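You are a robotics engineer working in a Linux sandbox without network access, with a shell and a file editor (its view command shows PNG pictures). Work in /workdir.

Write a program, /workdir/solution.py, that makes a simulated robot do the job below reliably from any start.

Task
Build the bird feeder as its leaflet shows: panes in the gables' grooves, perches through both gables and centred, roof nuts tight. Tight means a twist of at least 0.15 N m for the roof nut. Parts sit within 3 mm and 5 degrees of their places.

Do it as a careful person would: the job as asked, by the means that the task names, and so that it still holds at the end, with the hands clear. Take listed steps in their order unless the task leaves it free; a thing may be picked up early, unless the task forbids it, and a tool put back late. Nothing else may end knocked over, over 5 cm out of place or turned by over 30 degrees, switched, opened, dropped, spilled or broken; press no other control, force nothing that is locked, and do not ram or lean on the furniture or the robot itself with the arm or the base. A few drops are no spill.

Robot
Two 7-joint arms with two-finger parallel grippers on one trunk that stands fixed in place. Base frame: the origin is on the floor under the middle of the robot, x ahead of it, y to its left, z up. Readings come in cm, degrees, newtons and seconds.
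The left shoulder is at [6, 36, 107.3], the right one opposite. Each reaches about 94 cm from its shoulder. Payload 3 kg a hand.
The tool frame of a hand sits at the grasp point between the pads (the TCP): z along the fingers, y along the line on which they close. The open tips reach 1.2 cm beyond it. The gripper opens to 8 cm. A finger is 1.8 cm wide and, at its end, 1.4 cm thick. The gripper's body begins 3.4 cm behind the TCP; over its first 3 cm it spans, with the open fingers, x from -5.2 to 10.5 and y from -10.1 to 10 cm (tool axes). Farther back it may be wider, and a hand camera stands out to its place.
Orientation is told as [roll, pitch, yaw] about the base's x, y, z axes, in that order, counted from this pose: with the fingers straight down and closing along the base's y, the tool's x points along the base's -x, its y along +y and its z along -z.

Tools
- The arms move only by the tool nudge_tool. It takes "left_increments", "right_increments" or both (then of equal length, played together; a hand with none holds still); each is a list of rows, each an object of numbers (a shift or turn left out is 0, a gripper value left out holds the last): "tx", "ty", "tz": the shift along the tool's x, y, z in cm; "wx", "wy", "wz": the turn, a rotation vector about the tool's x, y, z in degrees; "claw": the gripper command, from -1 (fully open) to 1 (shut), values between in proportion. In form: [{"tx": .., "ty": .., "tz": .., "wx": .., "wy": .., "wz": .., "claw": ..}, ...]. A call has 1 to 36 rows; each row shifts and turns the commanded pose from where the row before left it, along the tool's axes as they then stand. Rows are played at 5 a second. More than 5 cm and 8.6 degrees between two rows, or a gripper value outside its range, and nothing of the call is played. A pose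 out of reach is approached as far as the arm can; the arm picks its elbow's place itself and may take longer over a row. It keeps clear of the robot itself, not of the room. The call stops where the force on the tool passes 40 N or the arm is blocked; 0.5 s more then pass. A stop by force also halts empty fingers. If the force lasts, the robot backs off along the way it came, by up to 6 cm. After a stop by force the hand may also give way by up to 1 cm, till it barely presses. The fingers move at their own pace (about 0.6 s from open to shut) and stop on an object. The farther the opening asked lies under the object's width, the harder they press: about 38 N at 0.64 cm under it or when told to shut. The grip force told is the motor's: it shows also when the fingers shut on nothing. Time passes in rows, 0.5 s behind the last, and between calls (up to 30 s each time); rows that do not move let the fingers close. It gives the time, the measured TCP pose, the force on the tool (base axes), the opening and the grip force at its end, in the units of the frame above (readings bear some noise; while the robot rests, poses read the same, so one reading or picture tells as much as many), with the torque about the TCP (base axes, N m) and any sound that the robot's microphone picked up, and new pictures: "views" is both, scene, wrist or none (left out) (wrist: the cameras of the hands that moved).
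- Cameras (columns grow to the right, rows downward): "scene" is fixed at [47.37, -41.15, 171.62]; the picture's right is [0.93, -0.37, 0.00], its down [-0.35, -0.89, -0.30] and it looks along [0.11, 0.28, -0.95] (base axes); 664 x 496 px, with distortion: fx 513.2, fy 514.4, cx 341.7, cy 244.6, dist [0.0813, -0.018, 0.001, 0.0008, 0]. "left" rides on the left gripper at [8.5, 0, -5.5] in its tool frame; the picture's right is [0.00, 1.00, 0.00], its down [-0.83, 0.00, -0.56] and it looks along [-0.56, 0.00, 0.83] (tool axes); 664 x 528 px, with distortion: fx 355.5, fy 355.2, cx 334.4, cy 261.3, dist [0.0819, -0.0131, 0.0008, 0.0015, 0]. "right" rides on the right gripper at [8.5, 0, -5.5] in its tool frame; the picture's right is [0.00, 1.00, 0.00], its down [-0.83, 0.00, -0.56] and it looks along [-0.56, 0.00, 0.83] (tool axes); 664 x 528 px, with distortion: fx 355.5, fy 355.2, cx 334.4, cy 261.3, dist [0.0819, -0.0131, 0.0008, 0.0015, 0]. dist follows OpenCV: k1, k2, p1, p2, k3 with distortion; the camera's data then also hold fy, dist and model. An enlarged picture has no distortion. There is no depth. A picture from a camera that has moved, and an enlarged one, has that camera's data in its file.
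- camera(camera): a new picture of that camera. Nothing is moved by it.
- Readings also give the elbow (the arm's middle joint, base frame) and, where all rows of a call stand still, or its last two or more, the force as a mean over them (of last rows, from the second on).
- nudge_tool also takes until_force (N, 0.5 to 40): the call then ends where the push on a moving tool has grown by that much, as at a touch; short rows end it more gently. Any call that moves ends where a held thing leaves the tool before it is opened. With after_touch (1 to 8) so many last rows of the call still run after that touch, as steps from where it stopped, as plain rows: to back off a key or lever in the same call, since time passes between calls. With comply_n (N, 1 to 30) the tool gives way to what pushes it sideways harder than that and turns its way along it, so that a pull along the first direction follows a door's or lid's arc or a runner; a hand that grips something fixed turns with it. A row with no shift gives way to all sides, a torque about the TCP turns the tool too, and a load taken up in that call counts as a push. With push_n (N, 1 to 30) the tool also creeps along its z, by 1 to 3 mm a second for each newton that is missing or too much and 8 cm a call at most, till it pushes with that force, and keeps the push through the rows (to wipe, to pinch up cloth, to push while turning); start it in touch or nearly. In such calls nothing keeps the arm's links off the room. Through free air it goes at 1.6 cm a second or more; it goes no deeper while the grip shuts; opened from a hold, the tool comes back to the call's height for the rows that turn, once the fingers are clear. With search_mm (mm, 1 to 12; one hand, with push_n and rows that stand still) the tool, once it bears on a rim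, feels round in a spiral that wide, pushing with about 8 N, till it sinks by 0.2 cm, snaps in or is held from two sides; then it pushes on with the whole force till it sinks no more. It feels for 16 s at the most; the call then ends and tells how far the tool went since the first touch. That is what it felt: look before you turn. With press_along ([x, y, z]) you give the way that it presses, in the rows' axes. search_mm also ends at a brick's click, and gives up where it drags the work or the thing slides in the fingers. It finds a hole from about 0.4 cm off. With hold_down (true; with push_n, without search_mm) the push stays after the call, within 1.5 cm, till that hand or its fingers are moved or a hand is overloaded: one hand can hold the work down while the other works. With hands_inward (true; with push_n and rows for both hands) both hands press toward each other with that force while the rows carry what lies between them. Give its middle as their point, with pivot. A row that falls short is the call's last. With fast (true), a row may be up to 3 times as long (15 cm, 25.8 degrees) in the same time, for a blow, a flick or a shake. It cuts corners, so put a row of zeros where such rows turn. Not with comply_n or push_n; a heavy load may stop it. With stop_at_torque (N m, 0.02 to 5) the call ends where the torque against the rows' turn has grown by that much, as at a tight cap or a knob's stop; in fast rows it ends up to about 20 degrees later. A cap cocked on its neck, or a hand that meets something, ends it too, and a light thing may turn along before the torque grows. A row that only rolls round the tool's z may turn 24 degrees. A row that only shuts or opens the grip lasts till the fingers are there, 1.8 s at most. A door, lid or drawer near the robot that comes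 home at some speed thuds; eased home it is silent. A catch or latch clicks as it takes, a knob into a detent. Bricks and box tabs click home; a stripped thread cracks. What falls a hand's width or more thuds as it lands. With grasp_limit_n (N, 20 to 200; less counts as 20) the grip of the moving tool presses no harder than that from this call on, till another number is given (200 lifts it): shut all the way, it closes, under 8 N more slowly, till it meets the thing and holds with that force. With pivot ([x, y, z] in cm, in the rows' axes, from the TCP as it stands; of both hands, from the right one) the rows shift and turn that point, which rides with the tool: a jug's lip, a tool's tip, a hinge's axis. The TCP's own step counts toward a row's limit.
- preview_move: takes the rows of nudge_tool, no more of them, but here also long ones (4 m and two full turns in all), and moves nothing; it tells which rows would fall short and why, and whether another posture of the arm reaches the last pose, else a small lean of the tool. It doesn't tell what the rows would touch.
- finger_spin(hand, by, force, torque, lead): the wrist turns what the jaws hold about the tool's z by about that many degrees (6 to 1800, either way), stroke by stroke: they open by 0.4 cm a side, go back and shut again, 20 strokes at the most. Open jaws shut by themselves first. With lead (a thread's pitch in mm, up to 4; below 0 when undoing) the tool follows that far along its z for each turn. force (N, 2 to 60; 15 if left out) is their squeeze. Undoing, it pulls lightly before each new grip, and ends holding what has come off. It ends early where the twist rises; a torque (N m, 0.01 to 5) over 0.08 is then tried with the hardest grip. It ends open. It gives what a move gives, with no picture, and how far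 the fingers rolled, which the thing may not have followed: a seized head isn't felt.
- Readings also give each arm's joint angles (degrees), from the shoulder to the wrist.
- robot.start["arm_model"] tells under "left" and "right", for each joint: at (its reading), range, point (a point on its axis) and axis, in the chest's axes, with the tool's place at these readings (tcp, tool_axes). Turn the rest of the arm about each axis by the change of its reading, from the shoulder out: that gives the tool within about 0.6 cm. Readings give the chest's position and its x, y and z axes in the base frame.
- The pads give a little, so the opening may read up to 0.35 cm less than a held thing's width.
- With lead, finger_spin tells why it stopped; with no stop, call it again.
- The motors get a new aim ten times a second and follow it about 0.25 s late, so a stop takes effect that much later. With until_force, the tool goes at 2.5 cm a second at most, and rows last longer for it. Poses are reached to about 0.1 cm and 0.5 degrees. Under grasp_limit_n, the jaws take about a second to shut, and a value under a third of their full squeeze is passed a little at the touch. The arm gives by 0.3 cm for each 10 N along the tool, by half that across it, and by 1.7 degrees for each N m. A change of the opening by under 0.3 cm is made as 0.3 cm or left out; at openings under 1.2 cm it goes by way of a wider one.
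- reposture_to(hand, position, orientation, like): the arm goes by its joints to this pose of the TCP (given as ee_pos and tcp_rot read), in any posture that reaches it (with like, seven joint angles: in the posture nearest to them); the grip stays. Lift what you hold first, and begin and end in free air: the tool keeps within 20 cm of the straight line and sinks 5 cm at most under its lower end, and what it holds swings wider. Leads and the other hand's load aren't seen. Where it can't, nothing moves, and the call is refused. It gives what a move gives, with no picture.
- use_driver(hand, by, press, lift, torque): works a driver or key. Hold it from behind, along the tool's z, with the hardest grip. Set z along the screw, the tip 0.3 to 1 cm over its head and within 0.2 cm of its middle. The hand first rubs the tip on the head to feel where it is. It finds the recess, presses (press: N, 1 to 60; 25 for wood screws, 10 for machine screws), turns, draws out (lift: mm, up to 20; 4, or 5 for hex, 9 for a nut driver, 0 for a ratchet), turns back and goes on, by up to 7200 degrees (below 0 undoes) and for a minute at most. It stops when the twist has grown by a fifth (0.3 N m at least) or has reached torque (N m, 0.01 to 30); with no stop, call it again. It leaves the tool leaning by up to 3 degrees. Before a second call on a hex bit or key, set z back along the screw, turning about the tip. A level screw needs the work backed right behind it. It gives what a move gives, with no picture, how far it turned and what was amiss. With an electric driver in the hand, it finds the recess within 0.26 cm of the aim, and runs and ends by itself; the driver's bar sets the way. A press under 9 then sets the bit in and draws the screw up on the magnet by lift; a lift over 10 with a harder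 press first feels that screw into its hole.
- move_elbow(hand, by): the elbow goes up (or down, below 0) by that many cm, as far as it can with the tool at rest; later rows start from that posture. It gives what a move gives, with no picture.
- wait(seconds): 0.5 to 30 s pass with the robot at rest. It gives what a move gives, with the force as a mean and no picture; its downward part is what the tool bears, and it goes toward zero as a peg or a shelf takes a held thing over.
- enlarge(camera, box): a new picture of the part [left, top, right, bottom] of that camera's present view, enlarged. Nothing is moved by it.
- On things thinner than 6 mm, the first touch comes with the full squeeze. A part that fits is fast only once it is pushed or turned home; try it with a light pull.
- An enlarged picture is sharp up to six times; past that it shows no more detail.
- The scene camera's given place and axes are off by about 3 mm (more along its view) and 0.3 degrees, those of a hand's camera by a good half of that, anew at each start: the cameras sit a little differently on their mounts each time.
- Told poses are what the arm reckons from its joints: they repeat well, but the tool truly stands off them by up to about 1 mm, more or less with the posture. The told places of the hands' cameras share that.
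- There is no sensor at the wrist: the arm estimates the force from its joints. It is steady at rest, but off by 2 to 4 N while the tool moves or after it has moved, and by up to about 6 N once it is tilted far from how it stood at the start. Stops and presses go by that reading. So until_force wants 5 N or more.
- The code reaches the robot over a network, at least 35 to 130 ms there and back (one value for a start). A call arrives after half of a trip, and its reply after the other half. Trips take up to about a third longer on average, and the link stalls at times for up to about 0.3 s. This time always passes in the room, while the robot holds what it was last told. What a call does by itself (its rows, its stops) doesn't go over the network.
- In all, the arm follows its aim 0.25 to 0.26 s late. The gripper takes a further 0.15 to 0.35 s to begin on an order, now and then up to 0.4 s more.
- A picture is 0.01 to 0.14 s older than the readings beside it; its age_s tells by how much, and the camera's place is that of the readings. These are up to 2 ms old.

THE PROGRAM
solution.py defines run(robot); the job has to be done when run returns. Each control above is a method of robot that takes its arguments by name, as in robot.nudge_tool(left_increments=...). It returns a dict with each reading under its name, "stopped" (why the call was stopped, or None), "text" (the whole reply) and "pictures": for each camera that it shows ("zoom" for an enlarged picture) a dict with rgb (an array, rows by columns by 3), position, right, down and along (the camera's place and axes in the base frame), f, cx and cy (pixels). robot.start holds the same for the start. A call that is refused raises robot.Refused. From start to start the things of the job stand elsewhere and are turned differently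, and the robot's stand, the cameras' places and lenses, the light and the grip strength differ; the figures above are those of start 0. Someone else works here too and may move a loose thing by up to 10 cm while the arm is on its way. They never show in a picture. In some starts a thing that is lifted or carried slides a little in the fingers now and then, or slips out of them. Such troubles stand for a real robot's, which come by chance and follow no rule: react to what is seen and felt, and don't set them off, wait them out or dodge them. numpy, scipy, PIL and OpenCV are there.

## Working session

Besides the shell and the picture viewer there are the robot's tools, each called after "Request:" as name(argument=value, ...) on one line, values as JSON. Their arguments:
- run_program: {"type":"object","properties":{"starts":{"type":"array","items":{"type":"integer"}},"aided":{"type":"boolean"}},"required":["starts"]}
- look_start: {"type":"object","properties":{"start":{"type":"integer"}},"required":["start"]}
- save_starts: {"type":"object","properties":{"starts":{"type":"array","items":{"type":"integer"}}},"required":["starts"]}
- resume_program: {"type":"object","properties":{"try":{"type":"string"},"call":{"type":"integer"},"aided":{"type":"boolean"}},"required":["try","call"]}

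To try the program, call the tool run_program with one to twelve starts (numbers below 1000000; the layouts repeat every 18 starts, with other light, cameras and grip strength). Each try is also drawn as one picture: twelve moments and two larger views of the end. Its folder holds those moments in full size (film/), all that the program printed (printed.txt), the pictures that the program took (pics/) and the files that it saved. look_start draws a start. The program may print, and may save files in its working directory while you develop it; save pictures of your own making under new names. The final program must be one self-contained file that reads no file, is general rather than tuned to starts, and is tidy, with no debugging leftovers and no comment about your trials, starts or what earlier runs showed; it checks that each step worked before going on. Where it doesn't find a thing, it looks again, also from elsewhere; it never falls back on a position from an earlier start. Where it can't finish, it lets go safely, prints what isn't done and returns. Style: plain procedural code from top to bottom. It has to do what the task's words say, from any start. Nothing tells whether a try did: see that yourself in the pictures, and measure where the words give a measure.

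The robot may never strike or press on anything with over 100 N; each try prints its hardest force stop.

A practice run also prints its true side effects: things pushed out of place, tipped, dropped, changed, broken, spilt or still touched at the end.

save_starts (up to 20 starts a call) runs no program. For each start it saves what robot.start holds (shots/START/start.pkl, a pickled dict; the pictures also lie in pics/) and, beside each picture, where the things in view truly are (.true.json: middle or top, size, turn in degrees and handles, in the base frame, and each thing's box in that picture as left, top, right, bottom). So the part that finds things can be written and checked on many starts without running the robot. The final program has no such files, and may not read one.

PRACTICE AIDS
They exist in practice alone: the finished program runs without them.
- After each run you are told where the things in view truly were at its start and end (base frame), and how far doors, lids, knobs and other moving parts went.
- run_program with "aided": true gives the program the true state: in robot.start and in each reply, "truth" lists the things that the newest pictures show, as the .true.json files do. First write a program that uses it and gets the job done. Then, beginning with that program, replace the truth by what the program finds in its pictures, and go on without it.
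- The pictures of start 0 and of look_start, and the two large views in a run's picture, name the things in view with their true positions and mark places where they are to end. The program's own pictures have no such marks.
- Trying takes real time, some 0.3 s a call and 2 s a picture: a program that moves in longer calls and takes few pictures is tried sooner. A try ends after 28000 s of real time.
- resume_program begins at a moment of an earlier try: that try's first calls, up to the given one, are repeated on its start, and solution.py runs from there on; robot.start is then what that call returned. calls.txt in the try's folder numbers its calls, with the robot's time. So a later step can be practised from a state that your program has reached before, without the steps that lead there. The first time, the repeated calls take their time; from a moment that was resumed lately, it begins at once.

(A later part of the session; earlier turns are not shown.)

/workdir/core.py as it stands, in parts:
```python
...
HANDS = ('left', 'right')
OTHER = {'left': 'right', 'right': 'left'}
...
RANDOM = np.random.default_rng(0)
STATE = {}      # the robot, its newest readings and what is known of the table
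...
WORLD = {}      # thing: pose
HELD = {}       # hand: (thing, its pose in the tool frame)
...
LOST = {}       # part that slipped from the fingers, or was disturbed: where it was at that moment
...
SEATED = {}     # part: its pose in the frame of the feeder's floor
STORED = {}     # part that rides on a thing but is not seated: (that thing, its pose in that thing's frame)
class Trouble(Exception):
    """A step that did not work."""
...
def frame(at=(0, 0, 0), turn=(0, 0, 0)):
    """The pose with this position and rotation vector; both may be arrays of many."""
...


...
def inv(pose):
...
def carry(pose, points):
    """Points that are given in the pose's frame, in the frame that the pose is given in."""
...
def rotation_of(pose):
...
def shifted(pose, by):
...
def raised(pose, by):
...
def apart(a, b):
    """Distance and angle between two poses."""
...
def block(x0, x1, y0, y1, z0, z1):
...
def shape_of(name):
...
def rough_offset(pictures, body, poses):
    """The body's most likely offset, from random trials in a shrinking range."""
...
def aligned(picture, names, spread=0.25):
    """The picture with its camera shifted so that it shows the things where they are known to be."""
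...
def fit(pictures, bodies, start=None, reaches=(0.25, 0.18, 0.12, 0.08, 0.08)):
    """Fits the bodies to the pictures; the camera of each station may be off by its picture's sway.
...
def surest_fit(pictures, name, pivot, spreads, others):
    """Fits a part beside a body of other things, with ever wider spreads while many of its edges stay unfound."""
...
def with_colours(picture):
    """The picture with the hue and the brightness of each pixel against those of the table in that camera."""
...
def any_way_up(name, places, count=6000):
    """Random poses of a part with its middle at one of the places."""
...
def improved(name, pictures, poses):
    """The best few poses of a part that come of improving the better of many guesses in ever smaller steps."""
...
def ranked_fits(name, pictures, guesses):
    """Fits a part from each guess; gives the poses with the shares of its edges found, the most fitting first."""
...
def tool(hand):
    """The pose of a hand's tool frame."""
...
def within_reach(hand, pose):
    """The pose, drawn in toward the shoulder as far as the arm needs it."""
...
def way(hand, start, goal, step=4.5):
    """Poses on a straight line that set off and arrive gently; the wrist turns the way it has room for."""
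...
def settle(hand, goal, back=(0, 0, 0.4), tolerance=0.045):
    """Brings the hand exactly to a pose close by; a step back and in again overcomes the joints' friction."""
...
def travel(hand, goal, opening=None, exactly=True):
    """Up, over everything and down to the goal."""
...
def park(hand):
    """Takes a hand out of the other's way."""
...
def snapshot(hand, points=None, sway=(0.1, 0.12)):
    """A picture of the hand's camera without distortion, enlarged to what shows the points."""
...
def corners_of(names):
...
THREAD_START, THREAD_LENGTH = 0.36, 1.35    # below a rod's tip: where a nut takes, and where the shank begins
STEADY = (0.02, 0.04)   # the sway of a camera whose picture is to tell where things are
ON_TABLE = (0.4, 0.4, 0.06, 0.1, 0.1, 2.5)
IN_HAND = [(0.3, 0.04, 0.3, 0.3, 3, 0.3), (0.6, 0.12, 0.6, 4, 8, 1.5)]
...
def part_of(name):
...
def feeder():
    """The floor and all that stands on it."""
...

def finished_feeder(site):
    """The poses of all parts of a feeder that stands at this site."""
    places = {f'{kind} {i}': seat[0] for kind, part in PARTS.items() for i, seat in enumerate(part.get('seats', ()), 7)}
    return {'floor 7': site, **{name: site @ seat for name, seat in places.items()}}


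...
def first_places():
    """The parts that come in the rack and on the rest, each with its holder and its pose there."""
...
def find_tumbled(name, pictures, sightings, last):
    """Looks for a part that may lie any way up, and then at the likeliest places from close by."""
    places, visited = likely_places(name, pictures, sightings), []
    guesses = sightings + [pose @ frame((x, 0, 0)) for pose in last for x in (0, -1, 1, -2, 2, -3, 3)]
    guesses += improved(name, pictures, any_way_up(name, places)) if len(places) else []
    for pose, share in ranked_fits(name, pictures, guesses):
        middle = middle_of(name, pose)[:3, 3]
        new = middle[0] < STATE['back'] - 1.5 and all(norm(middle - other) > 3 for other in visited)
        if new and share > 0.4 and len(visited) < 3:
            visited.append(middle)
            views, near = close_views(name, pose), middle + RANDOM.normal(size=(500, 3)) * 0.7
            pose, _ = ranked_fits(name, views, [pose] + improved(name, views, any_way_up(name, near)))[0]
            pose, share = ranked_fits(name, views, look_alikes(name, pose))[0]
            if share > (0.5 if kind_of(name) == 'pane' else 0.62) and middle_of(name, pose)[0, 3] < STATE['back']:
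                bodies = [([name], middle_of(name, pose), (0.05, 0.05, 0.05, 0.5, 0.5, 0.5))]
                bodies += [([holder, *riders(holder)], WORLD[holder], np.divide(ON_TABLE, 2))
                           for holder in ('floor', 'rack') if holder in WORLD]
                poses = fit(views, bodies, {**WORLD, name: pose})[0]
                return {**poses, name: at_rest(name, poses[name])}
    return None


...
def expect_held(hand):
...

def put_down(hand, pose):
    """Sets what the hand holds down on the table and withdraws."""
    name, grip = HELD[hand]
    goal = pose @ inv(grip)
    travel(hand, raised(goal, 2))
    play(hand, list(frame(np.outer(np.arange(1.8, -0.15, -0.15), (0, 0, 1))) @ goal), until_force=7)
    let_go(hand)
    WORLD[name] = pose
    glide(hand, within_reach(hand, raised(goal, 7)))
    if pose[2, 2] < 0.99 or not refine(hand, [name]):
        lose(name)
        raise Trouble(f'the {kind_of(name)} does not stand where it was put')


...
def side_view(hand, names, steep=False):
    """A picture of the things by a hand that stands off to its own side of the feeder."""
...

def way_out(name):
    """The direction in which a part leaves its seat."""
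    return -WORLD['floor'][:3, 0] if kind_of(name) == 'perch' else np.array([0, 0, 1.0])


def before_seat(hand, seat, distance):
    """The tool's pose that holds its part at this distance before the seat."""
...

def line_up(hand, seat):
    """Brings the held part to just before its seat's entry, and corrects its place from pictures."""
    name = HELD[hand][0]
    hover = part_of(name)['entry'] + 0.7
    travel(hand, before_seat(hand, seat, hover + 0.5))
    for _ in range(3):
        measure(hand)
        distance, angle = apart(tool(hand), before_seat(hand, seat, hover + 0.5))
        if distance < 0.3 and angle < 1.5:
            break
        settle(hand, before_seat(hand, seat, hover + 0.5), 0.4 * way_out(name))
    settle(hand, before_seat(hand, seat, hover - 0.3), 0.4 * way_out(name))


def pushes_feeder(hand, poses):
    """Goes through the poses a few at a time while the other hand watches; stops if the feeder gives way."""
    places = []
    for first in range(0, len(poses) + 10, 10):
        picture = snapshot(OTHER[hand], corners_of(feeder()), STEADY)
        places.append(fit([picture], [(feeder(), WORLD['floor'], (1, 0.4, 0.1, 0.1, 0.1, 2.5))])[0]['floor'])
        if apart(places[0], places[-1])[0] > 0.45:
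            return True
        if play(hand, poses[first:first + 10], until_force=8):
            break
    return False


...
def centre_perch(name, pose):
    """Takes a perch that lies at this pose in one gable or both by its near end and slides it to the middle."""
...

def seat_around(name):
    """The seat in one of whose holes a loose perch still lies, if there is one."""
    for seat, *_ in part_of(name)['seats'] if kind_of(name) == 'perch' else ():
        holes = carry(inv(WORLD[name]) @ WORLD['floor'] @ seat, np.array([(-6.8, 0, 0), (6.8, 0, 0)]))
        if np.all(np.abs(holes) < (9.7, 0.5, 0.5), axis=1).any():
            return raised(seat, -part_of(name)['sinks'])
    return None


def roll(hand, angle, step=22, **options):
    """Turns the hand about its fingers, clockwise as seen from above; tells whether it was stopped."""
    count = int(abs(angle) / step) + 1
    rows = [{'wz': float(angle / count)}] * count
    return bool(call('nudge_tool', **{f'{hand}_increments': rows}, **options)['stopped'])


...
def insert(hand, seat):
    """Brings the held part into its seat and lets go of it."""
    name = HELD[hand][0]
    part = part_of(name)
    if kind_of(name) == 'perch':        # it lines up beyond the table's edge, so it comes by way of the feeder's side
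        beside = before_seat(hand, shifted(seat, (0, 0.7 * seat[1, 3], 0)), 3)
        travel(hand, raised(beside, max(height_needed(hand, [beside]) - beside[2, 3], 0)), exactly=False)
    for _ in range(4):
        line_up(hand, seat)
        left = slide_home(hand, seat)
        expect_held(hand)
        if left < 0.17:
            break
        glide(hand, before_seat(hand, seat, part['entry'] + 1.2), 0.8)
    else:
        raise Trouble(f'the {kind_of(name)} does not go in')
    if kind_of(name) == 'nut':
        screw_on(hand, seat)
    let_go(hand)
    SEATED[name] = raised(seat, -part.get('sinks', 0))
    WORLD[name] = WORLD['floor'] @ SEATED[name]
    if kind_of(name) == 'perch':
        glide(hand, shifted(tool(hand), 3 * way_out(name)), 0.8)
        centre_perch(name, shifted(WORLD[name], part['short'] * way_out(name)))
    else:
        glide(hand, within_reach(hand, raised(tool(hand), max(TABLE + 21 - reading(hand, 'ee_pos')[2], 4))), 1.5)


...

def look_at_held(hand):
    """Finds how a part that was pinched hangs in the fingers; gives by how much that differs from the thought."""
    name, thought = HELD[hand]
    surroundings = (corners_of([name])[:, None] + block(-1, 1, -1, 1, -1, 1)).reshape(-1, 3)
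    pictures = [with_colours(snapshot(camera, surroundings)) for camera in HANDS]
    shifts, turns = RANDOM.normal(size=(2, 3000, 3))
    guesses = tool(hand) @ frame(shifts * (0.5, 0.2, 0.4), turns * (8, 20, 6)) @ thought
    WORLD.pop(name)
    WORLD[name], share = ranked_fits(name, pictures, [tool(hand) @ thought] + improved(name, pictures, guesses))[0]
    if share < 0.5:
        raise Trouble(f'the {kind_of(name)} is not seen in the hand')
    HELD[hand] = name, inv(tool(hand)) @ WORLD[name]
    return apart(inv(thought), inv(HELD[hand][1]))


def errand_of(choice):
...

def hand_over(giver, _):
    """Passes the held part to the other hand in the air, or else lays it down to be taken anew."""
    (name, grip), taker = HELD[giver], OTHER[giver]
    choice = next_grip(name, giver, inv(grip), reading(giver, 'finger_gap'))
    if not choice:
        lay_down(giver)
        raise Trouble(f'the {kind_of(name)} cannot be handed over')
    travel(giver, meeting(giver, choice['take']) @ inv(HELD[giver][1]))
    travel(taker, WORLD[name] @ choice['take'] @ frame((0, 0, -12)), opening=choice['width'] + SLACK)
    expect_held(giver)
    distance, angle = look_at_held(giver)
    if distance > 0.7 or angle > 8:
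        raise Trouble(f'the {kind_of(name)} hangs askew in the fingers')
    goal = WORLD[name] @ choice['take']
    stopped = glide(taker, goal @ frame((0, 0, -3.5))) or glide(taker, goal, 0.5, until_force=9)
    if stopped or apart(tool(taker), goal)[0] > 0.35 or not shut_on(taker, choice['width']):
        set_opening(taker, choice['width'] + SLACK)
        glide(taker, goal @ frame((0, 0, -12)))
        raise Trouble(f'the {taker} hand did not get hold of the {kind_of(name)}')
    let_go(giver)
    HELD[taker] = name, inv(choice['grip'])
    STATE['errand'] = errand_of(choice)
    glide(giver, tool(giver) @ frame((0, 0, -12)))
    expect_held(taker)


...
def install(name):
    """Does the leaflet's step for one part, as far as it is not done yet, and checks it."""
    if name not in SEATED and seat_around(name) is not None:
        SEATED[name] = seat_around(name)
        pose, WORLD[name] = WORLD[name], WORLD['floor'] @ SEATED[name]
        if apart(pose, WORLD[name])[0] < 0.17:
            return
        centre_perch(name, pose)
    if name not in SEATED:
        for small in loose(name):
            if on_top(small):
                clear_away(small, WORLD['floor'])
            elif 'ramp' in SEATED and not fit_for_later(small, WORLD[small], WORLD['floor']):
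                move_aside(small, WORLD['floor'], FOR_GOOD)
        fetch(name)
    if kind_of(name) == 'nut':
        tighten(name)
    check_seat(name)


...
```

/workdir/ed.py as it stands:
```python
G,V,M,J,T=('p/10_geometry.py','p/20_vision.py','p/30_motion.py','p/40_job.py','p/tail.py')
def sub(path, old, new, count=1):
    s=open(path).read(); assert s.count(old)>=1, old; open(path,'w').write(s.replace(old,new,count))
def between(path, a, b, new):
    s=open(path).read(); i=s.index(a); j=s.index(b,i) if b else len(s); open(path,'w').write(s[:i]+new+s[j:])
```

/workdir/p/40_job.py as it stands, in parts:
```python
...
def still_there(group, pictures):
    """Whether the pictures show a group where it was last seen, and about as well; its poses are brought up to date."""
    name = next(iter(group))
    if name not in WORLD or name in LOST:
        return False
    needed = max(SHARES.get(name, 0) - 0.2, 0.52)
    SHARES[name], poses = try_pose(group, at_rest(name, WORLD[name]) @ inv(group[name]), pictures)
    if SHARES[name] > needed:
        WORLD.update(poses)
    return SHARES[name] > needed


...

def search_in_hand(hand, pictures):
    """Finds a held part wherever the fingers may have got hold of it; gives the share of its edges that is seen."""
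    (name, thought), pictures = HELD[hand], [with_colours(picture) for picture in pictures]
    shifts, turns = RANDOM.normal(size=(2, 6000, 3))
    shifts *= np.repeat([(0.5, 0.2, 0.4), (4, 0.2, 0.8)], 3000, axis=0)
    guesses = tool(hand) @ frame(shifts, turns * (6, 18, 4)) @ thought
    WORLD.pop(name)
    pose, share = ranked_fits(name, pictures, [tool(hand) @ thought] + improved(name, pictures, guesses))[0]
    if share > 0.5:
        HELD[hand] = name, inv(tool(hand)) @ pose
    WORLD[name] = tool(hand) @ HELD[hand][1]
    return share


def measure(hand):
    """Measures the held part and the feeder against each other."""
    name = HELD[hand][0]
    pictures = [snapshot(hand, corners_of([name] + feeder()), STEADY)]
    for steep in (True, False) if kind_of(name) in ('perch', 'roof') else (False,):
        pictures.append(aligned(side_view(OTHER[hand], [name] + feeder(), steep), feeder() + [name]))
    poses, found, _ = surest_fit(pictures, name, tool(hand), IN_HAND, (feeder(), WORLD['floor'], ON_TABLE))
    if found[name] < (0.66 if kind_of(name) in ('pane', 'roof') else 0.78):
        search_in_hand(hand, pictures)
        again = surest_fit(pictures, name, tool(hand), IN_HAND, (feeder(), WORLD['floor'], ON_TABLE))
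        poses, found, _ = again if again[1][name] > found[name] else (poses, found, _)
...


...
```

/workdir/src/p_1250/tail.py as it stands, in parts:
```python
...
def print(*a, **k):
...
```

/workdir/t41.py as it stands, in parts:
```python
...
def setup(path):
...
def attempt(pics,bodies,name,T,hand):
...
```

```bash
cd /workdir && cat > t42.py <<'EOF'
from t41 import *
import collections
rng=np.random.default_rng(1)
seen=collections.Counter()
for f in sorted(glob.glob('runs/055_start14[1679]/log.txt')):
    held=False
    for l in open(f):
        if ' took ' in l: held=True
        m=re.match(r'\[(\d+)s c(\d+)\]\s+fit(\d+) (\w+)( \d)? q([\d.]+) d\[(.*?)\] \[(.*?)\] \| floor q([\d.]+)',l)
        if m and held:
            held=False
            if seen[m[4]]>=4: continue
            seen[m[4]]+=1
            path=f[:-7]+f'fit{int(m[3]):03d}.pkl'
            pics,bodies,name,T,hand=setup(path)
            true=fit(pics,bodies)[0][name]
            size=np.ptp(shape_of(name)['corners'][:,0])
            dx=rng.choice([-1,1])*rng.uniform(0.1,0.45)*size
            if m[4] in('gable','pane','fence','perch'): off=frame((rng.uniform(-1.5,1.5),0,rng.uniform(-2,0)),(0,rng.uniform(-15,15),0))
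            elif m[4]=='nut': off=frame((rng.uniform(-.5,.5),0,rng.uniform(-.6,0)),(0,rng.uniform(-15,15),0))
            else: off=frame((dx,0,0))
            HELD[hand]=name,off@inv(T)@true; WORLD[name]=T@HELD[hand][1]
            r=attempt(pics,bodies,name,T,hand); d=inv(true)@r[4]
            print(f[9:17],name,off[:3,3],rotation_of(off)[1].round(),'shares',np.array(r[:4]),'err',np.array(apart(true,r[4])),flush=True)
EOF
timeout 570 python t42.py
```

```text
start141 ramp [-5.19  0.    0.  ] 0.0 shares [0.47 0.91 0.91 0.94] err [0.   0.17]
start141 fence 1 [ 1.35  0.   -1.38] -2.0 shares [0.81 0.96 0.97 0.98] err [0.09 1.55]
start141 fence 2 [ 0.15  0.   -1.94] 8.0 shares [0.99 0.51 1.   0.97] err [0.03 0.46]
start141 gable 1 [-0.51  0.   -0.42] -6.0 shares [0.91 0.92 0.91 0.97] err [0.   0.01]
start141 gable 2 [-0.29  0.   -1.59] -7.0 shares [0.72 0.67 0.77 0.89] err [0.52 1.53]
start141 pane 1 [-0.66  0.   -1.03] 14.0 shares [0.54 0.77 0.77 0.87] err [0.   0.05]
start141 pane 2 [ 0.12  0.   -1.45] -10.0 shares [0.63 0.76 0.77 0.77] err [0.07 0.63]
start141 perch 1 [ 0.05  0.   -1.77] 4.0 shares [0.92 0.79 0.92 0.81] err [0.01 0.44]
start141 perch 2 [ 1.25  0.   -1.92] 1.0 shares [0.79 0.8  0.79 0.76] err [1.18 7.28]
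start141 roof [4.95 0.   0.  ] 0.0 shares [0.47 0.36 0.46 0.75] err [4.73 0.04]
start141 bar [-3.57  0.    0.  ] 0.0 shares [0.51 0.58 0.56 0.92] err [ 0.35 20.84]
start141 nut 1 [ 0.09  0.   -0.44] 10.0 shares [0.86 0.87 0.87 0.82] err [ 0.01 10.59]
start141 nut 2 [ 0.25  0.   -0.51] 10.0 shares [0.89 0.89 0.89 0.84] err [ 0.01 31.29]
start146 ramp [4.07 0.   0.  ] 0.0 shares [0.46 0.92 0.92 0.94] err [0.   0.12]
start146 fence 1 [ 0.91  0.   -1.62] -13.0 shares [0.51 1.   0.99 0.98] err [0.03 0.44]
start146 fence 2 [ 1.08  0.   -0.25] -1.0 shares [0.72 1.   1.   0.96] err [0.1  1.79]
start146 gable 1 [ 0.44  0.   -0.56] 10.0 shares [0.9  0.87 0.9  0.94] err [0.01 0.05]
start146 gable 2 [-0.85  0.   -0.72] 9.0 shares [0.84 0.7  0.86 0.93] err [0.22 0.11]
start146 pane 1 [-0.05  0.   -0.21] -2.0 shares [0.78 0.79 0.79 0.89] err [0.01 0.07]
start146 pane 2 [-1.43  0.   -0.65] 13.0 shares [0.78 0.77 0.78 0.77] err [0.02 0.09]
start146 perch 1 [ 0.48  0.   -1.51] 8.0 shares [0.88 0.87 0.9  0.82] err [0.05 0.11]
start146 perch 2 [ 0.99  0.   -1.87] 10.0 shares [0.91 0.89 0.87 0.74] err [0.98 7.5 ]
start146 roof [-4.39  0.    0.  ] 0.0 shares [0.44 0.81 0.75 0.73] err [0.   0.01]
start146 bar [-2.32  0.    0.  ] 0.0 shares [0.5  0.58 0.58 0.92] err [ 0.37 20.68]
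start146 nut 1 [-0.1  0.  -0.6] -7.0 shares [0.88 0.91 0.9  0.86] err [0.01 4.71]
start146 nut 2 [-0.39  0.   -0.22] -4.0 shares [0.84 0.84 0.84 0.91] err [0.01 0.85]
start147 ramp [-3.95  0.    0.  ] 0.0 shares [0.5  0.92 0.93 0.94] err [0.   0.11]
start147 roof [4.77 0.   0.  ] 0.0 shares [0.52 0.81 0.75 0.72] err [0.   0.03]
start147 bar [3.53 0.   0.  ] 0.0 shares [0.47 0.59 0.52 0.9 ] err [ 0.4  20.86]
start149 ramp [4.6 0.  0. ] 0.0 shares [0.48 0.95 0.95 0.98] err [0.   0.21]
start149 roof [-5.52  0.    0.  ] 0.0 shares [0.5  0.82 0.78 0.66] err [0. 0.]
start149 bar [-1.86  0.    0.  ] 0.0 shares [0.91 0.94 0.92 0.81] err [0.01 0.31]
```

```bash
cd /workdir && cat > e4.py <<'EOF'
from ed import *
between(J, "def search_in_hand(hand, pictures):", "def measure(hand):", '''def search_in_hand(hand, pictures):
    """Finds a held part wherever the fingers may have got hold of it; gives the share of its edges that is seen."""
    name, pictures = HELD[hand][0], [with_colours(picture) for picture in pictures]
    along = rough_offset(pictures, ([name], WORLD[name], np.array([3, 0.05, 0.05, 0.3, 0.3, 0.3])), WORLD)
    thought, (shifts, turns) = WORLD.pop(name), RANDOM.normal(size=(2, 6000, 3))
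    shifts *= np.repeat([(0.5, 0.2, 0.4), (4, 0.2, 0.8)], 3000, axis=0)
    guesses = improved(name, pictures, tool(hand) @ frame(shifts, turns * (6, 18, 4)) @ HELD[hand][1])
    pose, share = ranked_fits(name, pictures, [thought, thought @ frame(along[:3], along[3:])] + guesses)[0]
    hold(hand, pose if share > 0.5 else thought)
    return share


''')
sub(J, """def search_in_hand(""", '''def hold(hand, pose):
    """Notes that the hand's part is at this pose."""
    name = HELD[hand][0]
    WORLD[name], HELD[hand] = pose, (name, inv(tool(hand)) @ pose)


def search_in_hand(''')
sub(J, """    WORLD.update(poses)
    HELD[hand] = name, inv(tool(hand)) @ poses[name]
""", """    WORLD.update(poses)
    hold(hand, poses[name])
""")
EOF
python e4.py && python mk.py && python t41.py && sed -i "s/if seen\[m\[4\]\]>=4: continue/if seen[m[4]]>=4 or m[4] not in ('bar','roof','ramp'): continue/" t42.py && timeout 500 python t42.py
```

```text
2193 lines
8 [0.47 0.94 0.94 0.98] [-6.26  0.11  0.05] [-0.13 -0.09 -1.49] 4.5
10 [0.54 0.96 0.96 0.98] [-5.23  0.04 -0.08] [ 0.07 -1.74 -0.3 ] 4.8
14 [0.23 0.48 0.36 0.64] [-0.22  0.1   0.9 ] [-1.66 24.43 -2.02] 4.0
22 [0.39 0.65 0.65 0.96] [-5.71 -0.95  2.42] [ 10.75  32.   -24.02] 3.8
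start141 ramp [-5.19  0.    0.  ] 0.0 shares [0.47 0.91 0.91 0.94] err [0.  0.2]
start141 roof [2.86 0.   0.  ] 0.0 shares [0.55 0.66 0.74 0.74] err [0.01 0.01]
start141 bar [2.3 0.  0. ] 0.0 shares [0.45 0.98 0.97 0.93] err [0.01 0.65]
start146 ramp [2.98 0.   0.  ] 0.0 shares [0.58 0.93 0.92 0.94] err [0.   0.05]
start146 roof [-4.62  0.    0.  ] 0.0 shares [0.45 0.81 0.74 0.73] err [0.   0.01]
start146 bar [3.22 0.   0.  ] 0.0 shares [0.41 0.97 0.98 0.92] err [0.01 0.51]
start147 ramp [-4.36  0.    0.  ] 0.0 shares [0.49 0.92 0.93 0.94] err [0.   0.12]
start147 roof [-5.48  0.    0.  ] 0.0 shares [0.47 0.81 0.75 0.71] err [0.   0.01]
start147 bar [4.14 0.   0.  ] 0.0 shares [0.55 0.97 0.96 0.89] err [0.   0.29]
start149 ramp [-2.47  0.    0.  ] 0.0 shares [0.56 0.95 0.95 0.98] err [0.   0.21]
start149 roof [-2.79  0.    0.  ] 0.0 shares [0.46 0.82 0.78 0.68] err [0.   0.01]
start149 bar [-2.65  0.    0.  ] 0.0 shares [0.43 0.94 0.92 0.8 ] err [0.01 0.09]
```

```bash
cd /workdir && grep -n "errand" p/*.py && sed -n 300,306p p/10_geometry.py && sed -n 1,94p p/10_geometry.py
```

```text
p/40_job.py:537:def finish_errand():
p/40_job.py:540:        action, hand, goal = STATE['errand']
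p/40_job.py:596:                    STATE['errand'] = put_down, choice['hand'], goals[choice['goal']]
p/40_job.py:598:                    finish_errand()
p/40_job.py:734:        STATE['errand'] = put_down, choice['hand'], goals[choice['goal']]
p/40_job.py:736:        finish_errand()
p/40_job.py:1069:def errand_of(choice):
p/40_job.py:1095:    STATE['errand'] = errand_of(choice)
p/40_job.py:1114:    STATE['errand'] = errand_of(choice)
p/40_job.py:1116:    finish_errand()
p/40_job.py:1171:            finish_errand()
p/tail.py:57:    _pk.dump(dict(STATE={k: v for k, v in STATE.items() if k not in ('robot', 'reading', 'errand', 'setbacks')}, MOUNT=MOUNT, TINT=TINT, SHARES=SHARES, GAPS=GAPS, LOST=LOST, BEFORE={k: {a: b for a, b in v.items() if a not in ('smooth', 'changed')} for k, v in BEFORE.items() if tag.startswith('slip')}, WORLD=WORLD, SEATED=SEATED, HELD=HELD, STORED=STORED, call=_N['call'], step=_N.get('step', tag)), open(f"state_{tag.replace(' ','')}.pkl", 'wb'))
p/tail.py:70:        if c is not None or not r or _N['call'] > 12 or n == 'bar': _pk.dump(([{k: v for k, v in p.items() if k not in ('smooth', 'hue', 'light')} for p in pics], g, dict(WORLD), c, {k: v for k, v in STATE.items() if k not in ('robot', 'reading', 'errand', 'setbacks')}), open(f"find{_N['call']}_{n.replace(' ', '')}.pkl", 'wb'))
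    down = min(shape_of(name)['hull'][:, :3] @ pose[:3, :3].T, key=lambda normal: normal[2])
    pivot = middle_of(name, pose)
    level = pivot @ frame(turn=np.degrees(np.cross(down, (0, 0, -1)))) @ inv(pivot) @ pose
    near = apart(pose, level)[1] < (8 if kind_of(name) == 'nut' else 1.8) and abs(lowest(name, level)) < 0.25
    return raised(level, -lowest(name, level)) if near else pose


"""Builds the bird feeder of the leaflet.

Things are found by fitting their edges to the pictures of the hand cameras. One hand carries a part to
just before its seat, the other hand's camera measures it against the feeder, and it is slid home under a
force limit and checked. Lengths are in cm, angles in degrees, poses are 4 x 4 matrices in the base frame.
"""
import contextlib
import itertools

import cv2
import numpy as np
from scipy.spatial import ConvexHull
from scipy.spatial.transform import Rotation

TABLE = 74.0
HANDS = ('left', 'right')
OTHER = {'left': 'right', 'right': 'left'}
SIDE = {'left': 1, 'right': -1}
RANDOM = np.random.default_rng(0)

STATE = {}      # the robot, its newest readings and what is known of the table
MOUNT = {}      # hand: correction of its camera's pose
TINT = {}       # hand: the table's colour in its camera
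BEFORE = {}     # place of an overview: its picture from when all things were last found
WORLD = {}      # thing: pose
HELD = {}       # hand: (thing, its pose in the tool frame)
SHARES = {}     # thing: the share of its edges that the last overview showed
LOST = {}       # part that slipped from the fingers, or was disturbed: where it was at that moment
MISSED = {}     # part: the poses of the tool at which it could not be gripped
GAPS = {}       # hand: the least and the greatest opening at which it holds what it should
SEATED = {}     # part: its pose in the frame of the feeder's floor
STORED = {}     # part that rides on a thing but is not seated: (that thing, its pose in that thing's frame)


class Trouble(Exception):
    """A step that did not work."""


# ---------------------------------------------------------------- geometry

def frame(at=(0, 0, 0), turn=(0, 0, 0)):
    """The pose with this position and rotation vector; both may be arrays of many."""
    pose = np.tile(np.eye(4), np.broadcast_shapes(np.shape(at), np.shape(turn))[:-1] + (1, 1))
    pose[..., :3, :3] = Rotation.from_rotvec(np.radians(turn)).as_matrix()
    pose[..., :3, 3] = at
    return pose


def yawed(angles):
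    """Turns about the vertical."""
    return frame(turn=np.outer(angles, (0, 0, 1)))


def inv(pose):
    return np.linalg.inv(pose)


def carry(pose, points):
    """Points that are given in the pose's frame, in the frame that the pose is given in."""
    return points @ np.swapaxes(pose[..., :3, :3], -1, -2) + pose[..., None, :3, 3]


def norm(vectors):
    return np.linalg.norm(vectors, axis=-1)


def unit(vectors):
    return vectors / (norm(vectors)[..., None] + 1e-12)


def rotation_of(pose):
    return np.degrees(Rotation.from_matrix(pose[:3, :3]).as_rotvec())


def yaw_of(pose):
    return np.degrees(np.arctan2(pose[1, 0], pose[0, 0]))


def wrap(angle):
    return (angle + 180) % 360 - 180


def shifted(pose, by):
    return frame(by) @ pose


def raised(pose, by):
    return shifted(pose, (0, 0, by))


def apart(a, b):
    """Distance and angle between two poses."""
    return norm(a[:3, 3] - b[:3, 3]), norm(rotation_of(inv(a) @ b))
```

```bash
cd /workdir && cat > e5.py <<'EOF'
from ed import *
between(J, "def finish_errand():", "def put_down(hand, pose):", '''def set_errand(action, hand, goal=()):
    """Notes what is to be done with the thing in the hand."""
    STATE.update(errand=(action, hand, goal), attempts=0)


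def change_grip(hand):
    """Gives up a grip: a part that cannot stand by itself is passed to the other hand, else it is laid down."""
    name = HELD[hand][0]
    set_errand(hand_over if name in first_places() and STATE['errand'][0] is insert else lay_down, hand)
    raise Trouble(f'the {kind_of(name)} needs a new grip')


def finish_errand():
    """Does with the held thing what it was taken for."""
    while HELD:
        action, hand, goal = STATE['errand']
        STATE['attempts'] += 1
        if STATE['attempts'] > 3 and action is not put_down:
            change_grip(hand)
        park(OTHER[hand])
        action(hand, goal)


''')
sub(J, "STATE['errand'] = put_down, choice['hand'], goals[choice['goal']]", "set_errand(put_down, choice['hand'], goals[choice['goal']])", 2)
between(J, "def look_at_held(hand):", "def hand_over(giver, _):", '''def look_at_held(hand):
    """Finds how a part that was pinched hangs in the fingers; gives by how much that differs from the thought."""
    name, thought = HELD[hand]
    surroundings = (corners_of([name])[:, None] + 2 * block(-1, 1, -1, 1, -1, 1)).reshape(-1, 3)
    if search_in_hand(hand, [snapshot(camera, surroundings) for camera in HANDS]) < 0.5:
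        raise Trouble(f'the {kind_of(name)} is not seen in the hand')
    return apart(inv(thought), inv(HELD[hand][1]))


def errand_of(choice):
    """What is to be done with a part once it has been taken in this way."""
    return insert if 'seat' in choice else hand_over, choice['hand'], choice.get('seat')


''')
sub(J, "STATE['errand'] = errand_of(choice)", "set_errand(*errand_of(choice))", 2)
between(J, "def search_in_hand(hand, pictures):", "def way_out(name):", '''def search_in_hand(hand, pictures):
    """Finds a held part wherever the fingers may have got hold of it; gives the share of its edges that is seen."""
    name, pictures = HELD[hand][0], [with_colours(picture) for picture in pictures]
    along = rough_offset(pictures, ([name], WORLD[name], np.array([3, 0.05, 0.05, 0.3, 0.3, 0.3])), WORLD)
    thought, (shifts, turns) = WORLD.pop(name), RANDOM.normal(size=(2, 6000, 3))
    shifts *= np.repeat([(0.5, 0.2, 0.4), (4, 0.2, 0.8)], 3000, axis=0)
    guesses = improved(name, pictures, tool(hand) @ frame(shifts, turns * (7, 20, 5)) @ HELD[hand][1])
    pose, share = ranked_fits(name, pictures, [thought, thought @ frame(along[:3], along[3:])] + guesses)[0]
    spin = rotation_of(inv(thought) @ pose) * (kind_of(name) == 'perch', 0, kind_of(name) == 'nut')
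    hold(hand, pose @ frame(turn=-spin) if share > 0.5 else thought)
    return share


def measure(hand):
    """Measures the held part and the feeder against each other."""
    (name, thought), others = HELD[hand], (feeder(), WORLD['floor'], ON_TABLE)
    pictures = [snapshot(hand, corners_of([name] + feeder()), STEADY)]
    for steep in (True, False) if kind_of(name) in ('perch', 'roof') else (False,):
        pictures.append(aligned(side_view(OTHER[hand], [name] + feeder(), steep), feeder() + [name]))
    results = [surest_fit(pictures, name, tool(hand), IN_HAND, others)]
    if results[0][1][name] < (0.66 if kind_of(name) in ('pane', 'roof') else 0.78):
        search_in_hand(hand, pictures)
        results.append(surest_fit(pictures, name, tool(hand), IN_HAND, others))
    poses, found, _ = max(results, key=lambda result: result[1][name])
    if min(found[name], found['floor']) < 0.5:
        hold(hand, tool(hand) @ thought)
        raise Trouble(f'the {kind_of(name)} and the feeder are not where they should be')
    WORLD.update(poses)
    hold(hand, poses[name])
    if np.any(np.greater(apart(inv(thought), inv(HELD[hand][1])), (2.5, 18))):
        change_grip(hand)


''')
between(J, "def line_up(hand, seat):", "def pushes_feeder(", '''def line_up(hand, seat):
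    """Brings the held part to just before its seat's entry, and corrects its place from pictures."""
    name = HELD[hand][0]
    hover = part_of(name)['entry'] + 0.7
    travel(hand, within_reach(hand, raised(before_seat(hand, seat, hover + 0.5), 2)))   # the part may have slid down
    for _ in range(4):
        measure(hand)
        distance, angle = apart(tool(hand), before_seat(hand, seat, hover + 0.5))
        if distance < 0.3 and angle < 1.5:
            break
        settle(hand, before_seat(hand, seat, hover + 0.5), 0.4 * way_out(name))
        expect_held(hand)
    settle(hand, before_seat(hand, seat, hover - 0.3), 0.4 * way_out(name))
    expect_held(hand)


''')
between(J, "def seat_around(name):", "def roll(hand, angle", '''def seat_around(name):
    """The seat into which a loose part has slipped, or in one of whose holes a perch still lies; or None."""
    for seat in free_seats(name) if kind_of(name) != 'nut' and name not in STORED else ():
        if kind_of(name) == 'perch':
            holes = carry(inv(WORLD[name]) @ WORLD['floor'] @ seat, np.array([(-6.8, 0, 0), (6.8, 0, 0)]))
            if np.all(np.abs(holes) < (9.7, 0.5, 0.5), axis=1).any():
                return raised(seat, -part_of(name)['sinks'])
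        elif np.all(np.less(apart(WORLD[name], WORLD['floor'] @ seat), (0.4, 5))):
            return seat
    return None


''')
sub(J, '''    part = part_of(name)
    free = [seat for variants in part['seats'] for seat in variants
            if all(apart(seat, other)[0] > 2 or kind_of(taken) != kind_of(name) for taken, other in SEATED.items())]
''', '''    part, free = part_of(name), free_seats(name)
''')
sub(J, '''def finished_feeder(site):''', '''def free_seats(name):
    """The poses in the floor's frame in which a part may take one of the seats that are left for it."""
    taken = [seat for other, seat in SEATED.items() if kind_of(other) == kind_of(name)]
    return [seat for variants in part_of(name).get('seats', ()) for seat in variants
            if all(apart(seat, other)[0] > 2 for other in taken)]


def finished_feeder(site):''')
sub(J, '''        if apart(pose, WORLD[name])[0] < 0.17:
            return
        centre_perch(name, pose)
''', '''        if apart(pose, WORLD[name])[0] < 0.17:
            return
        if kind_of(name) == 'perch':
            centre_perch(name, pose)
''')
sub(J, '''    guesses += improved(name, pictures, any_way_up(name, places)) if len(places) else []
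''', '''    guesses += [shifted(WORLD['floor'] @ seat, max(left, 0) * way_out(name)) for seat in free_seats(name)
                for left in (0, part_of(name)['entry'] - THREAD_LENGTH) if name in LOST and 'floor' in WORLD]
    guesses += improved(name, pictures, any_way_up(name, places)) if len(places) else []
''')
EOF
python e5.py && python mk.py && awk 'length>120' core.py; python t41.py; cat xr.py; python mk.py runs/055_start144/state_ramp.pkl xr.py
```

```text
2219 lines
8 [0.47 0.94 0.94 0.97] [-6.26  0.11  0.05] [-0.12 -0.1  -1.49] 4.4
10 [0.54 0.96 0.96 0.98] [-5.23  0.04 -0.08] [ 0.11 -1.73 -0.3 ] 4.8
14 [0.23 0.57 0.57 0.97] [-5.55 -0.5   2.45] [17.47 28.71  1.37] 5.0
22 [0.39 0.49 0.33 0.67] [-0.52 -0.02  0.81] [-1.86 25.75  0.08] 4.5
_STEPS=['pane 1','pane 2']; TRIES=6
resume at call 56 ramp
2219 lines
```

```bash
cd /workdir && echo "_COUNT=2" > xr.py && python mk.py runs/055_start144/state_ramp.pkl xr.py
```

```text
resume at call 56 ramp
2219 lines
```

Request:
resume_program(try="055_start144", call=56)

```text
start 144: the program ran to its end; ended at 459 s after 116 calls; force stops 0; side effects: none; picture: runs/056_start144/film.png
truly, at the start (base frame, cm): feeder floor middle [70.9, -15.2, 82.3], turned -81.0 degrees; gable middle [71.0, 6.6, 80.6], turned -10.0 degrees; seed fence middle [52.5, 9.7, 76.2], turned -100.0 degrees; window pane middle [61.1, 8.2, 78.1], turned -100.0 degrees; perch middle [54.4, -39.7, 75.6], turned -90.0 degrees; gable middle [76.9, 5.6, 80.6], turned -10.0 degrees; seed fence middle [56.7, 9.0, 76.2], turned -100.0 degrees; window pane middle [65.6, 7.5, 78.1], turned -100.0 degrees; perch middle [58.6, -39.7, 75.6], turned -90.0 degrees; seed ramp middle [64.4, -38.2, 75.0], turned -80.0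 degrees; roof middle [76.4, -40.2, 76.6], turned -91.0 degrees; hanger bar middle [60.9, -18.6, 76.0], turned -85.0 degrees; roof nut middle [51.1, -21.2, 74.9], turned 27.0 degrees; roof nut middle [56.5, -25.8, 74.9], turned 74.0 degrees; dowel rest middle [56.5, -39.7, 74.8], turned -90.0 degrees; board rack middle [64.7, 7.6, 75.5], turned -100.0 degrees
truly, at the end (base frame, cm): feeder floor middle [58.2, -12.1, 82.3], turned 1.0 degrees; gable middle [71.0, 6.6, 80.6], turned -10.0 degrees; seed fence middle [58.2, -16.7, 76.4], turned -179.0 degrees; window pane middle [61.1, 8.2, 78.1], turned -100.0 degrees; perch middle [54.4, -39.7, 75.6], turned -90.0 degrees; gable middle [76.9, 5.6, 80.6], turned -10.0 degrees; seed fence middle [56.7, 9.0, 76.2], turned -100.0 degrees; window pane middle [65.6, 7.5, 78.1], turned -100.0 degrees; perch middle [58.6, -39.7, 75.6], turned -90.0 degrees; seed ramp middle [58.2, -12.1, 77.0], turned -180.0 degrees; roof middle [76.4, -40.2, 76.6], turned -91.0 degrees; hanger bar middle [76.1, -26.8, 76.0], turned 180.0 degrees; roof nut middle [79.0, -10.0, 74.9], turned 31.0 degrees; roof nut middle [65.1, -30.1, 74.9], turned 64.0 degrees; apricot jam jar middle [58.5, -58.0, 77.3], turned -86.0 degrees; strawberry jam jar middle [58.5, -66.7, 77.3], turned -96.0 degrees
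the ramp needs a new grip; trying again
Not done []
cpu 43 end [459s c172]
```

```bash
cd /workdir && sed -n 1,30p runs/056_start144/log.txt | cut -c1-220; ls runs/055_start140/state*; python mk.py runs/055_start140/$(cd runs/055_start140; ls state_slip* | sort -V | head -1) xr.py
```

```text
[158s c56] == ramp
[170s c59]   elbow left [-16.  24.  52.  84. -12.  91.  36.] [24. 17.  2. 85.  5. 90. 25.]
[178s c62]   elbow right [-125.   -7.  122.  101.    6.   87.   -4.] [ -2.   4.   2. 102.   0.  86.  -0.]
[178s c63] take ramp right cost 3.8 grip [-1.45  0.    1.65] lean/yaw [-0.  0.  0.] -80.0 stretch/q7 [50.4 79.6]
[190s c66]   fit1 ramp q1.00 d[-0.    0.04 -0.04] [-0.    0.   -0.08] sway 0.01/0.00
[199s c70]   took ramp gap 3.33 39.3
[208s c74]   fit2 ramp q0.48 d[ 0.47  0.04 -0.03] [-0.04  0.22  0.53] | floor q0.63 d[ 0.05 -0.   -0.03] [ 0.03 -0.02  0.22] sway 0.01/0.01 0.13/0.05
[208s c74]   fit3 ramp q0.50 d[0.59 0.03 0.  ] [0.33 0.7  1.65] | floor q0.63 d[-0.01  0.04 -0.04] [ 0.04 -0.03  0.18] sway 0.02/0.00 0.16/0.03
[208s c74]   best004 ramp share 0.95 [ 51.89 -12.05  94.75] z [0. 0. 1.] y [ 0.02  1.   -0.  ] low 19.73 others [0.95 0.95 0.53 0.5 ]
[208s c74]   fit5 ramp q0.95 d[ 0.02 -0.   -0.03] [0.04 0.03 0.  ] | floor q0.97 d[-0.03  0.04 -0.06] [ 0.04 -0.03  0.16] sway 0.02/0.00 0.15/0.03
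the ramp needs a new grip; trying again
[246s c85]   fit6 ramp q1.00 d[ 0.07 -0.06 -0.07] [-0.01  0.01  0.41] sway 0.03/0.00
[246s c85]   put [ 73.85 -12.8   74.11] [-0.02 -0.15 88.35]
[246s c85] take ramp right cost 5.9 grip [-1.45  0.    1.4 ] lean/yaw [ 0. -0.  0.] -91.0 stretch/q7 [ 64.3 111.1]
[255s c88]   fit7 ramp q0.99 d[-0.01  0.06 -0.07] [-0.01  0.02 -0.02] sway 0.03/0.00
[266s c93]   took ramp gap 3.31 38.8
[275s c97]   fit8 ramp q0.95 d[-0.04  0.01 -0.08] [0.12 0.02 0.25] | floor q0.97 d[-0.03 -0.03 -0.04] [-0.03  0.04 -0.08] sway 0.02/0.04 0.19/0.18
[281s c102]   fit9 ramp q0.96 d[-0.01 -0.01  0.01] [ 0.09 -0.05  0.02] | floor q0.98 d[-0.01 -0.01 -0.01] [-0.01  0.    0.03] sway 0.02/0.03 0.12/0.16
[302s c107]   slid: left -0.16 F [0.5, 1.3, 0.5] off [0.07 0.02 6.65] q [ 34.  24.  -8. 125.   6.  31.  20.] pred 25
[310s c112]   fit10 floor q0.97 d[ 0.06  0.1  -0.  ] [0.05 0.02 0.39] sway 0.03/0.17 0.04/0.11
[310s c112]   fit11 ramp q0.91 d[-0.02  0.01  0.02] [ 0.13  0.01 -0.39] | floor q0.96 d[-0.04 -0.03 -0.  ] [ 0.01 -0.    0.03] sway 0.12/0.19 0.05/0.10
[310s c112]   seat ramp [0.02 0.03 0.02] [ 0.13  0.01 -0.42]
[310s c112] == fence 1
[319s c114]   elbow left [ 68.  24. -53.  84.  22.  93.  14.] [26. 16. -1. 85.  6. 90. 25.]
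[324s c117]   other ways nut 1 42 0.8s
[324s c117] take nut 1 right cost 2.3 grip [-0.16  0.    1.83] lean/yaw [12. -8.  0.] 56.0 stretch/q7 [  46.9 -147. ]
[339s c120]   fit12 nut 1 q0.93 d[ 0.01  0.03 -0.  ] [ 0.01 -0.    0.08] sway 0.00/0.00
[352s c127]   took nut 1 gap 2.12 38.7
[365s c132]   fit13 nut 1 q0.96 d[-0.06 -0.02 -0.01] [ 0.01 -0.    0.09] sway 0.00/0.00
[365s c132]   put [ 79. -10.  74.] [ 0.  0. 60.]
runs/055_start140/state_calibrate_both.pkl
runs/055_start140/state_ramp.pkl
runs/055_start140/state_set_up_floor.pkl
runs/055_start140/state_site.pkl
runs/055_start140/state_slip98.pkl
resume at call 98 ramp
2219 lines
```

Request:
resume_program(try="055_start140", call=98)

```text
start 140: the program ran to its end; ended at 398 s after 49 calls; force stops 0; side effects: none; picture: runs/057_start140/film.png
truly, at the start (base frame, cm): feeder floor middle [72.5, -17.1, 82.3], turned 175.0 degrees; gable middle [72.5, 4.7, 80.6], turned 11.0 degrees; seed fence middle [54.2, 1.0, 76.2], turned -79.0 degrees; window pane middle [62.7, 2.7, 78.1], turned -79.0 degrees; perch middle [53.6, -46.8, 75.6], turned -83.0 degrees; gable middle [78.4, 5.8, 80.6], turned 11.0 degrees; seed fence middle [58.3, 1.8, 76.2], turned -79.0 degrees; window pane middle [67.2, 3.6, 78.1], turned -79.0 degrees; perch middle [57.8, -46.3, 75.6], turned -83.0 degrees; seed ramp middle [64.0, -43.0, 75.0], turned -90.0 degrees; roof middle [74.9, -48.2, 76.6], turned -89.0 degrees; hanger bar middle [55.8, -18.6, 76.0], turned -13.0 degrees; roof nut middle [59.6, -13.1, 74.9], turned 100.0 degrees; roof nut middle [71.1, -30.5, 74.9], turned -61.0 degrees; dowel rest middle [55.7, -46.5, 74.8], turned -83.0 degrees; apricot jam jar middle [58.5, -63.0, 77.3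], turned -86.0 degrees
truly, at the end (base frame, cm): feeder floor middle [58.1, -16.1, 82.3], turned 180.0 degrees; gable middle [72.5, 4.7, 80.6], turned 11.0 degrees; seed fence middle [58.1, -20.7, 76.4], turned 180.0 degrees; window pane middle [62.7, 2.7, 78.1], turned -79.0 degrees; perch middle [53.6, -46.8, 75.6], turned -83.0 degrees; gable middle [78.4, 5.8, 80.6], turned 11.0 degrees; seed fence middle [58.3, 1.8, 76.2], turned -79.0 degrees; window pane middle [67.2, 3.6, 78.1], turned -79.0 degrees; perch middle [57.8, -46.3, 75.6], turned -83.0 degrees; seed ramp middle [58.1, -16.1, 77.0], turned 0.0 degrees; roof middle [74.9, -48.2, 76.6], turned -89.0 degrees; hanger bar middle [79.0, -31.1, 76.0], turned 45.0 degrees; roof nut middle [54.0, -30.0, 74.9], turned 78.0 degrees; roof nut middle [71.1, -30.5, 74.9], turned -61.0 degrees; apricot jam jar middle [58.5, -63.0, 77.3], turned -86.0 degrees; dowel rest middle [55.7, -46.5, 74.8], turned -83.0 degrees
[308s c112] FIND ramp [ 63.99 -42.98] -> (array([ 58.14, -16.04]), 180)
Not done []
cpu 28 end [398s c147]
```

```bash
cd /workdir && cat > t43.py <<'EOF'
import re,glob
for f in sorted(glob.glob('runs/0[2-5]*/log.txt')):
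    if f[5:8] in ('039','040','042'): continue
    t0=None;n=0;s=open(f).read()
    if 'DROP' in s: continue
    for l in s.split('\n'):
        m=re.match(r'\[(\d+)s',l)
        if ' took ' in l: t0=int(m[1]);n=0
        if '| floor q' in l: n+=1
        if 'left the tool' in l and t0: print(f[5:17],'after',int(m[1])-t0,'fits',n,l[l.rindex('(['):][:60],'thud' in l); t0=None
EOF
python t43.py | awk '{print}' | tail -60; cat xd.py
```

```text
021_start39/ after 1 fits 0 ([63.23, -36.91, 85.73], 0.0, 'ramp') False
021_start39/ after 2 fits 0 ([66.03, 5.07, 98.4], 0.0, 'pane 2') False
024_start58/ after 1 fits 0 ([64.5, -19.81, 78.8], 0.0, 'nut 1') False
024_start58/ after 2 fits 0 ([63.96, -48.07, 88.47], 0.0, 'bar') False
024_start70/ after 110 fits 0 ([72.98, -42.66, 77.48], 0.0, 'ramp') False
024_start70/ after 1 fits 0 ([72.91, -42.73, 90.79], 0.0, 'ramp') True
024_start70/ after 5 fits 0 ([67.3, -5.73, 93.14], 0.0, 'fence 1') True
030_start88/ after 123 fits 0 ([72.94, -42.88, 77.29], 2.21, 'ramp') False
030_start88/ after 64 fits 2 ([75.53, 2.85, 83.98], 0.0, 'pane 2') False
050_start109 after 1 fits 0 ([66.71, 8.48, 93.1], 0.0, 'pane 2') False
050_start110 after 79 fits 5 ([69.06, 11.88, 83.89], 0.0, 'pane 2') False
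052_start113 after 4 fits 0 ([61.61, -6.97, 95.69], 0.0, 'fence 1') True
052_start113 after 2 fits 0 ([82.16, -18.9, 95.69], 0.0, 'nut 1') True
053_start160 after 1 fits 0 ([85.0, -2.33, 94.35], 0.0, 'gable 2') False
054_start127 after 75 fits 2 ([76.68, -21.18, 78.19], 0.0, 'nut 2') False
054_start127 after 2 fits 0 ([65.27, -48.4, 93.41], 0.0, 'bar') True
054_start131 after 71 fits 2 ([51.06, 6.96, 78.83], 0.0, 'nut 1') False
054_start132 after 1 fits 0 ([67.75, 8.13, 91.8], 0.0, 'pane 2') False
054_start134 after 1 fits 0 ([62.86, -4.1, 85.43], 0.0, 'nut 1') False
054_start134 after 5 fits 0 ([58.01, -18.46, 95.6], 0.0, 'fence 1') True
054_start134 after 4 fits 0 ([60.93, -22.65, 92.18], 0.0, 'fence 1') True
055_start139 after 2 fits 0 ([53.37, -33.96, 92.05], 0.0, 'perch 2') False
055_start140 after 20 fits 4 ([59.69, -16.21, 92.64], 0.0, 'ramp') True
055_start143 after 68 fits 2 ([86.74, -24.06, 78.5], 0.0, 'nut 1') False
055_start148 after 117 fits 4 ([57.49, -25.49, 78.97], 0.0, 'perch 2') False
_run2 = run
def run(robot):
    r = np.random.default_rng(int(robot.start['pictures']['left']['rgb'].sum()))
    for n in ['floor'] + STEPS:
        f = r.uniform(0.1, 0.8)
        if r.random() < {'perch': 0.7, 'bar': 0.6, 'roof': 0.5, 'pane': 0.4, 'gable': 0.3}.get(kind_of(n), 0.2): _DROP[n] = f
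    _run2(robot)
TRIES = 8
```

```bash
cd /workdir && cp -r p src/p_1355 && python mk.py
```

```text
2219 lines
```

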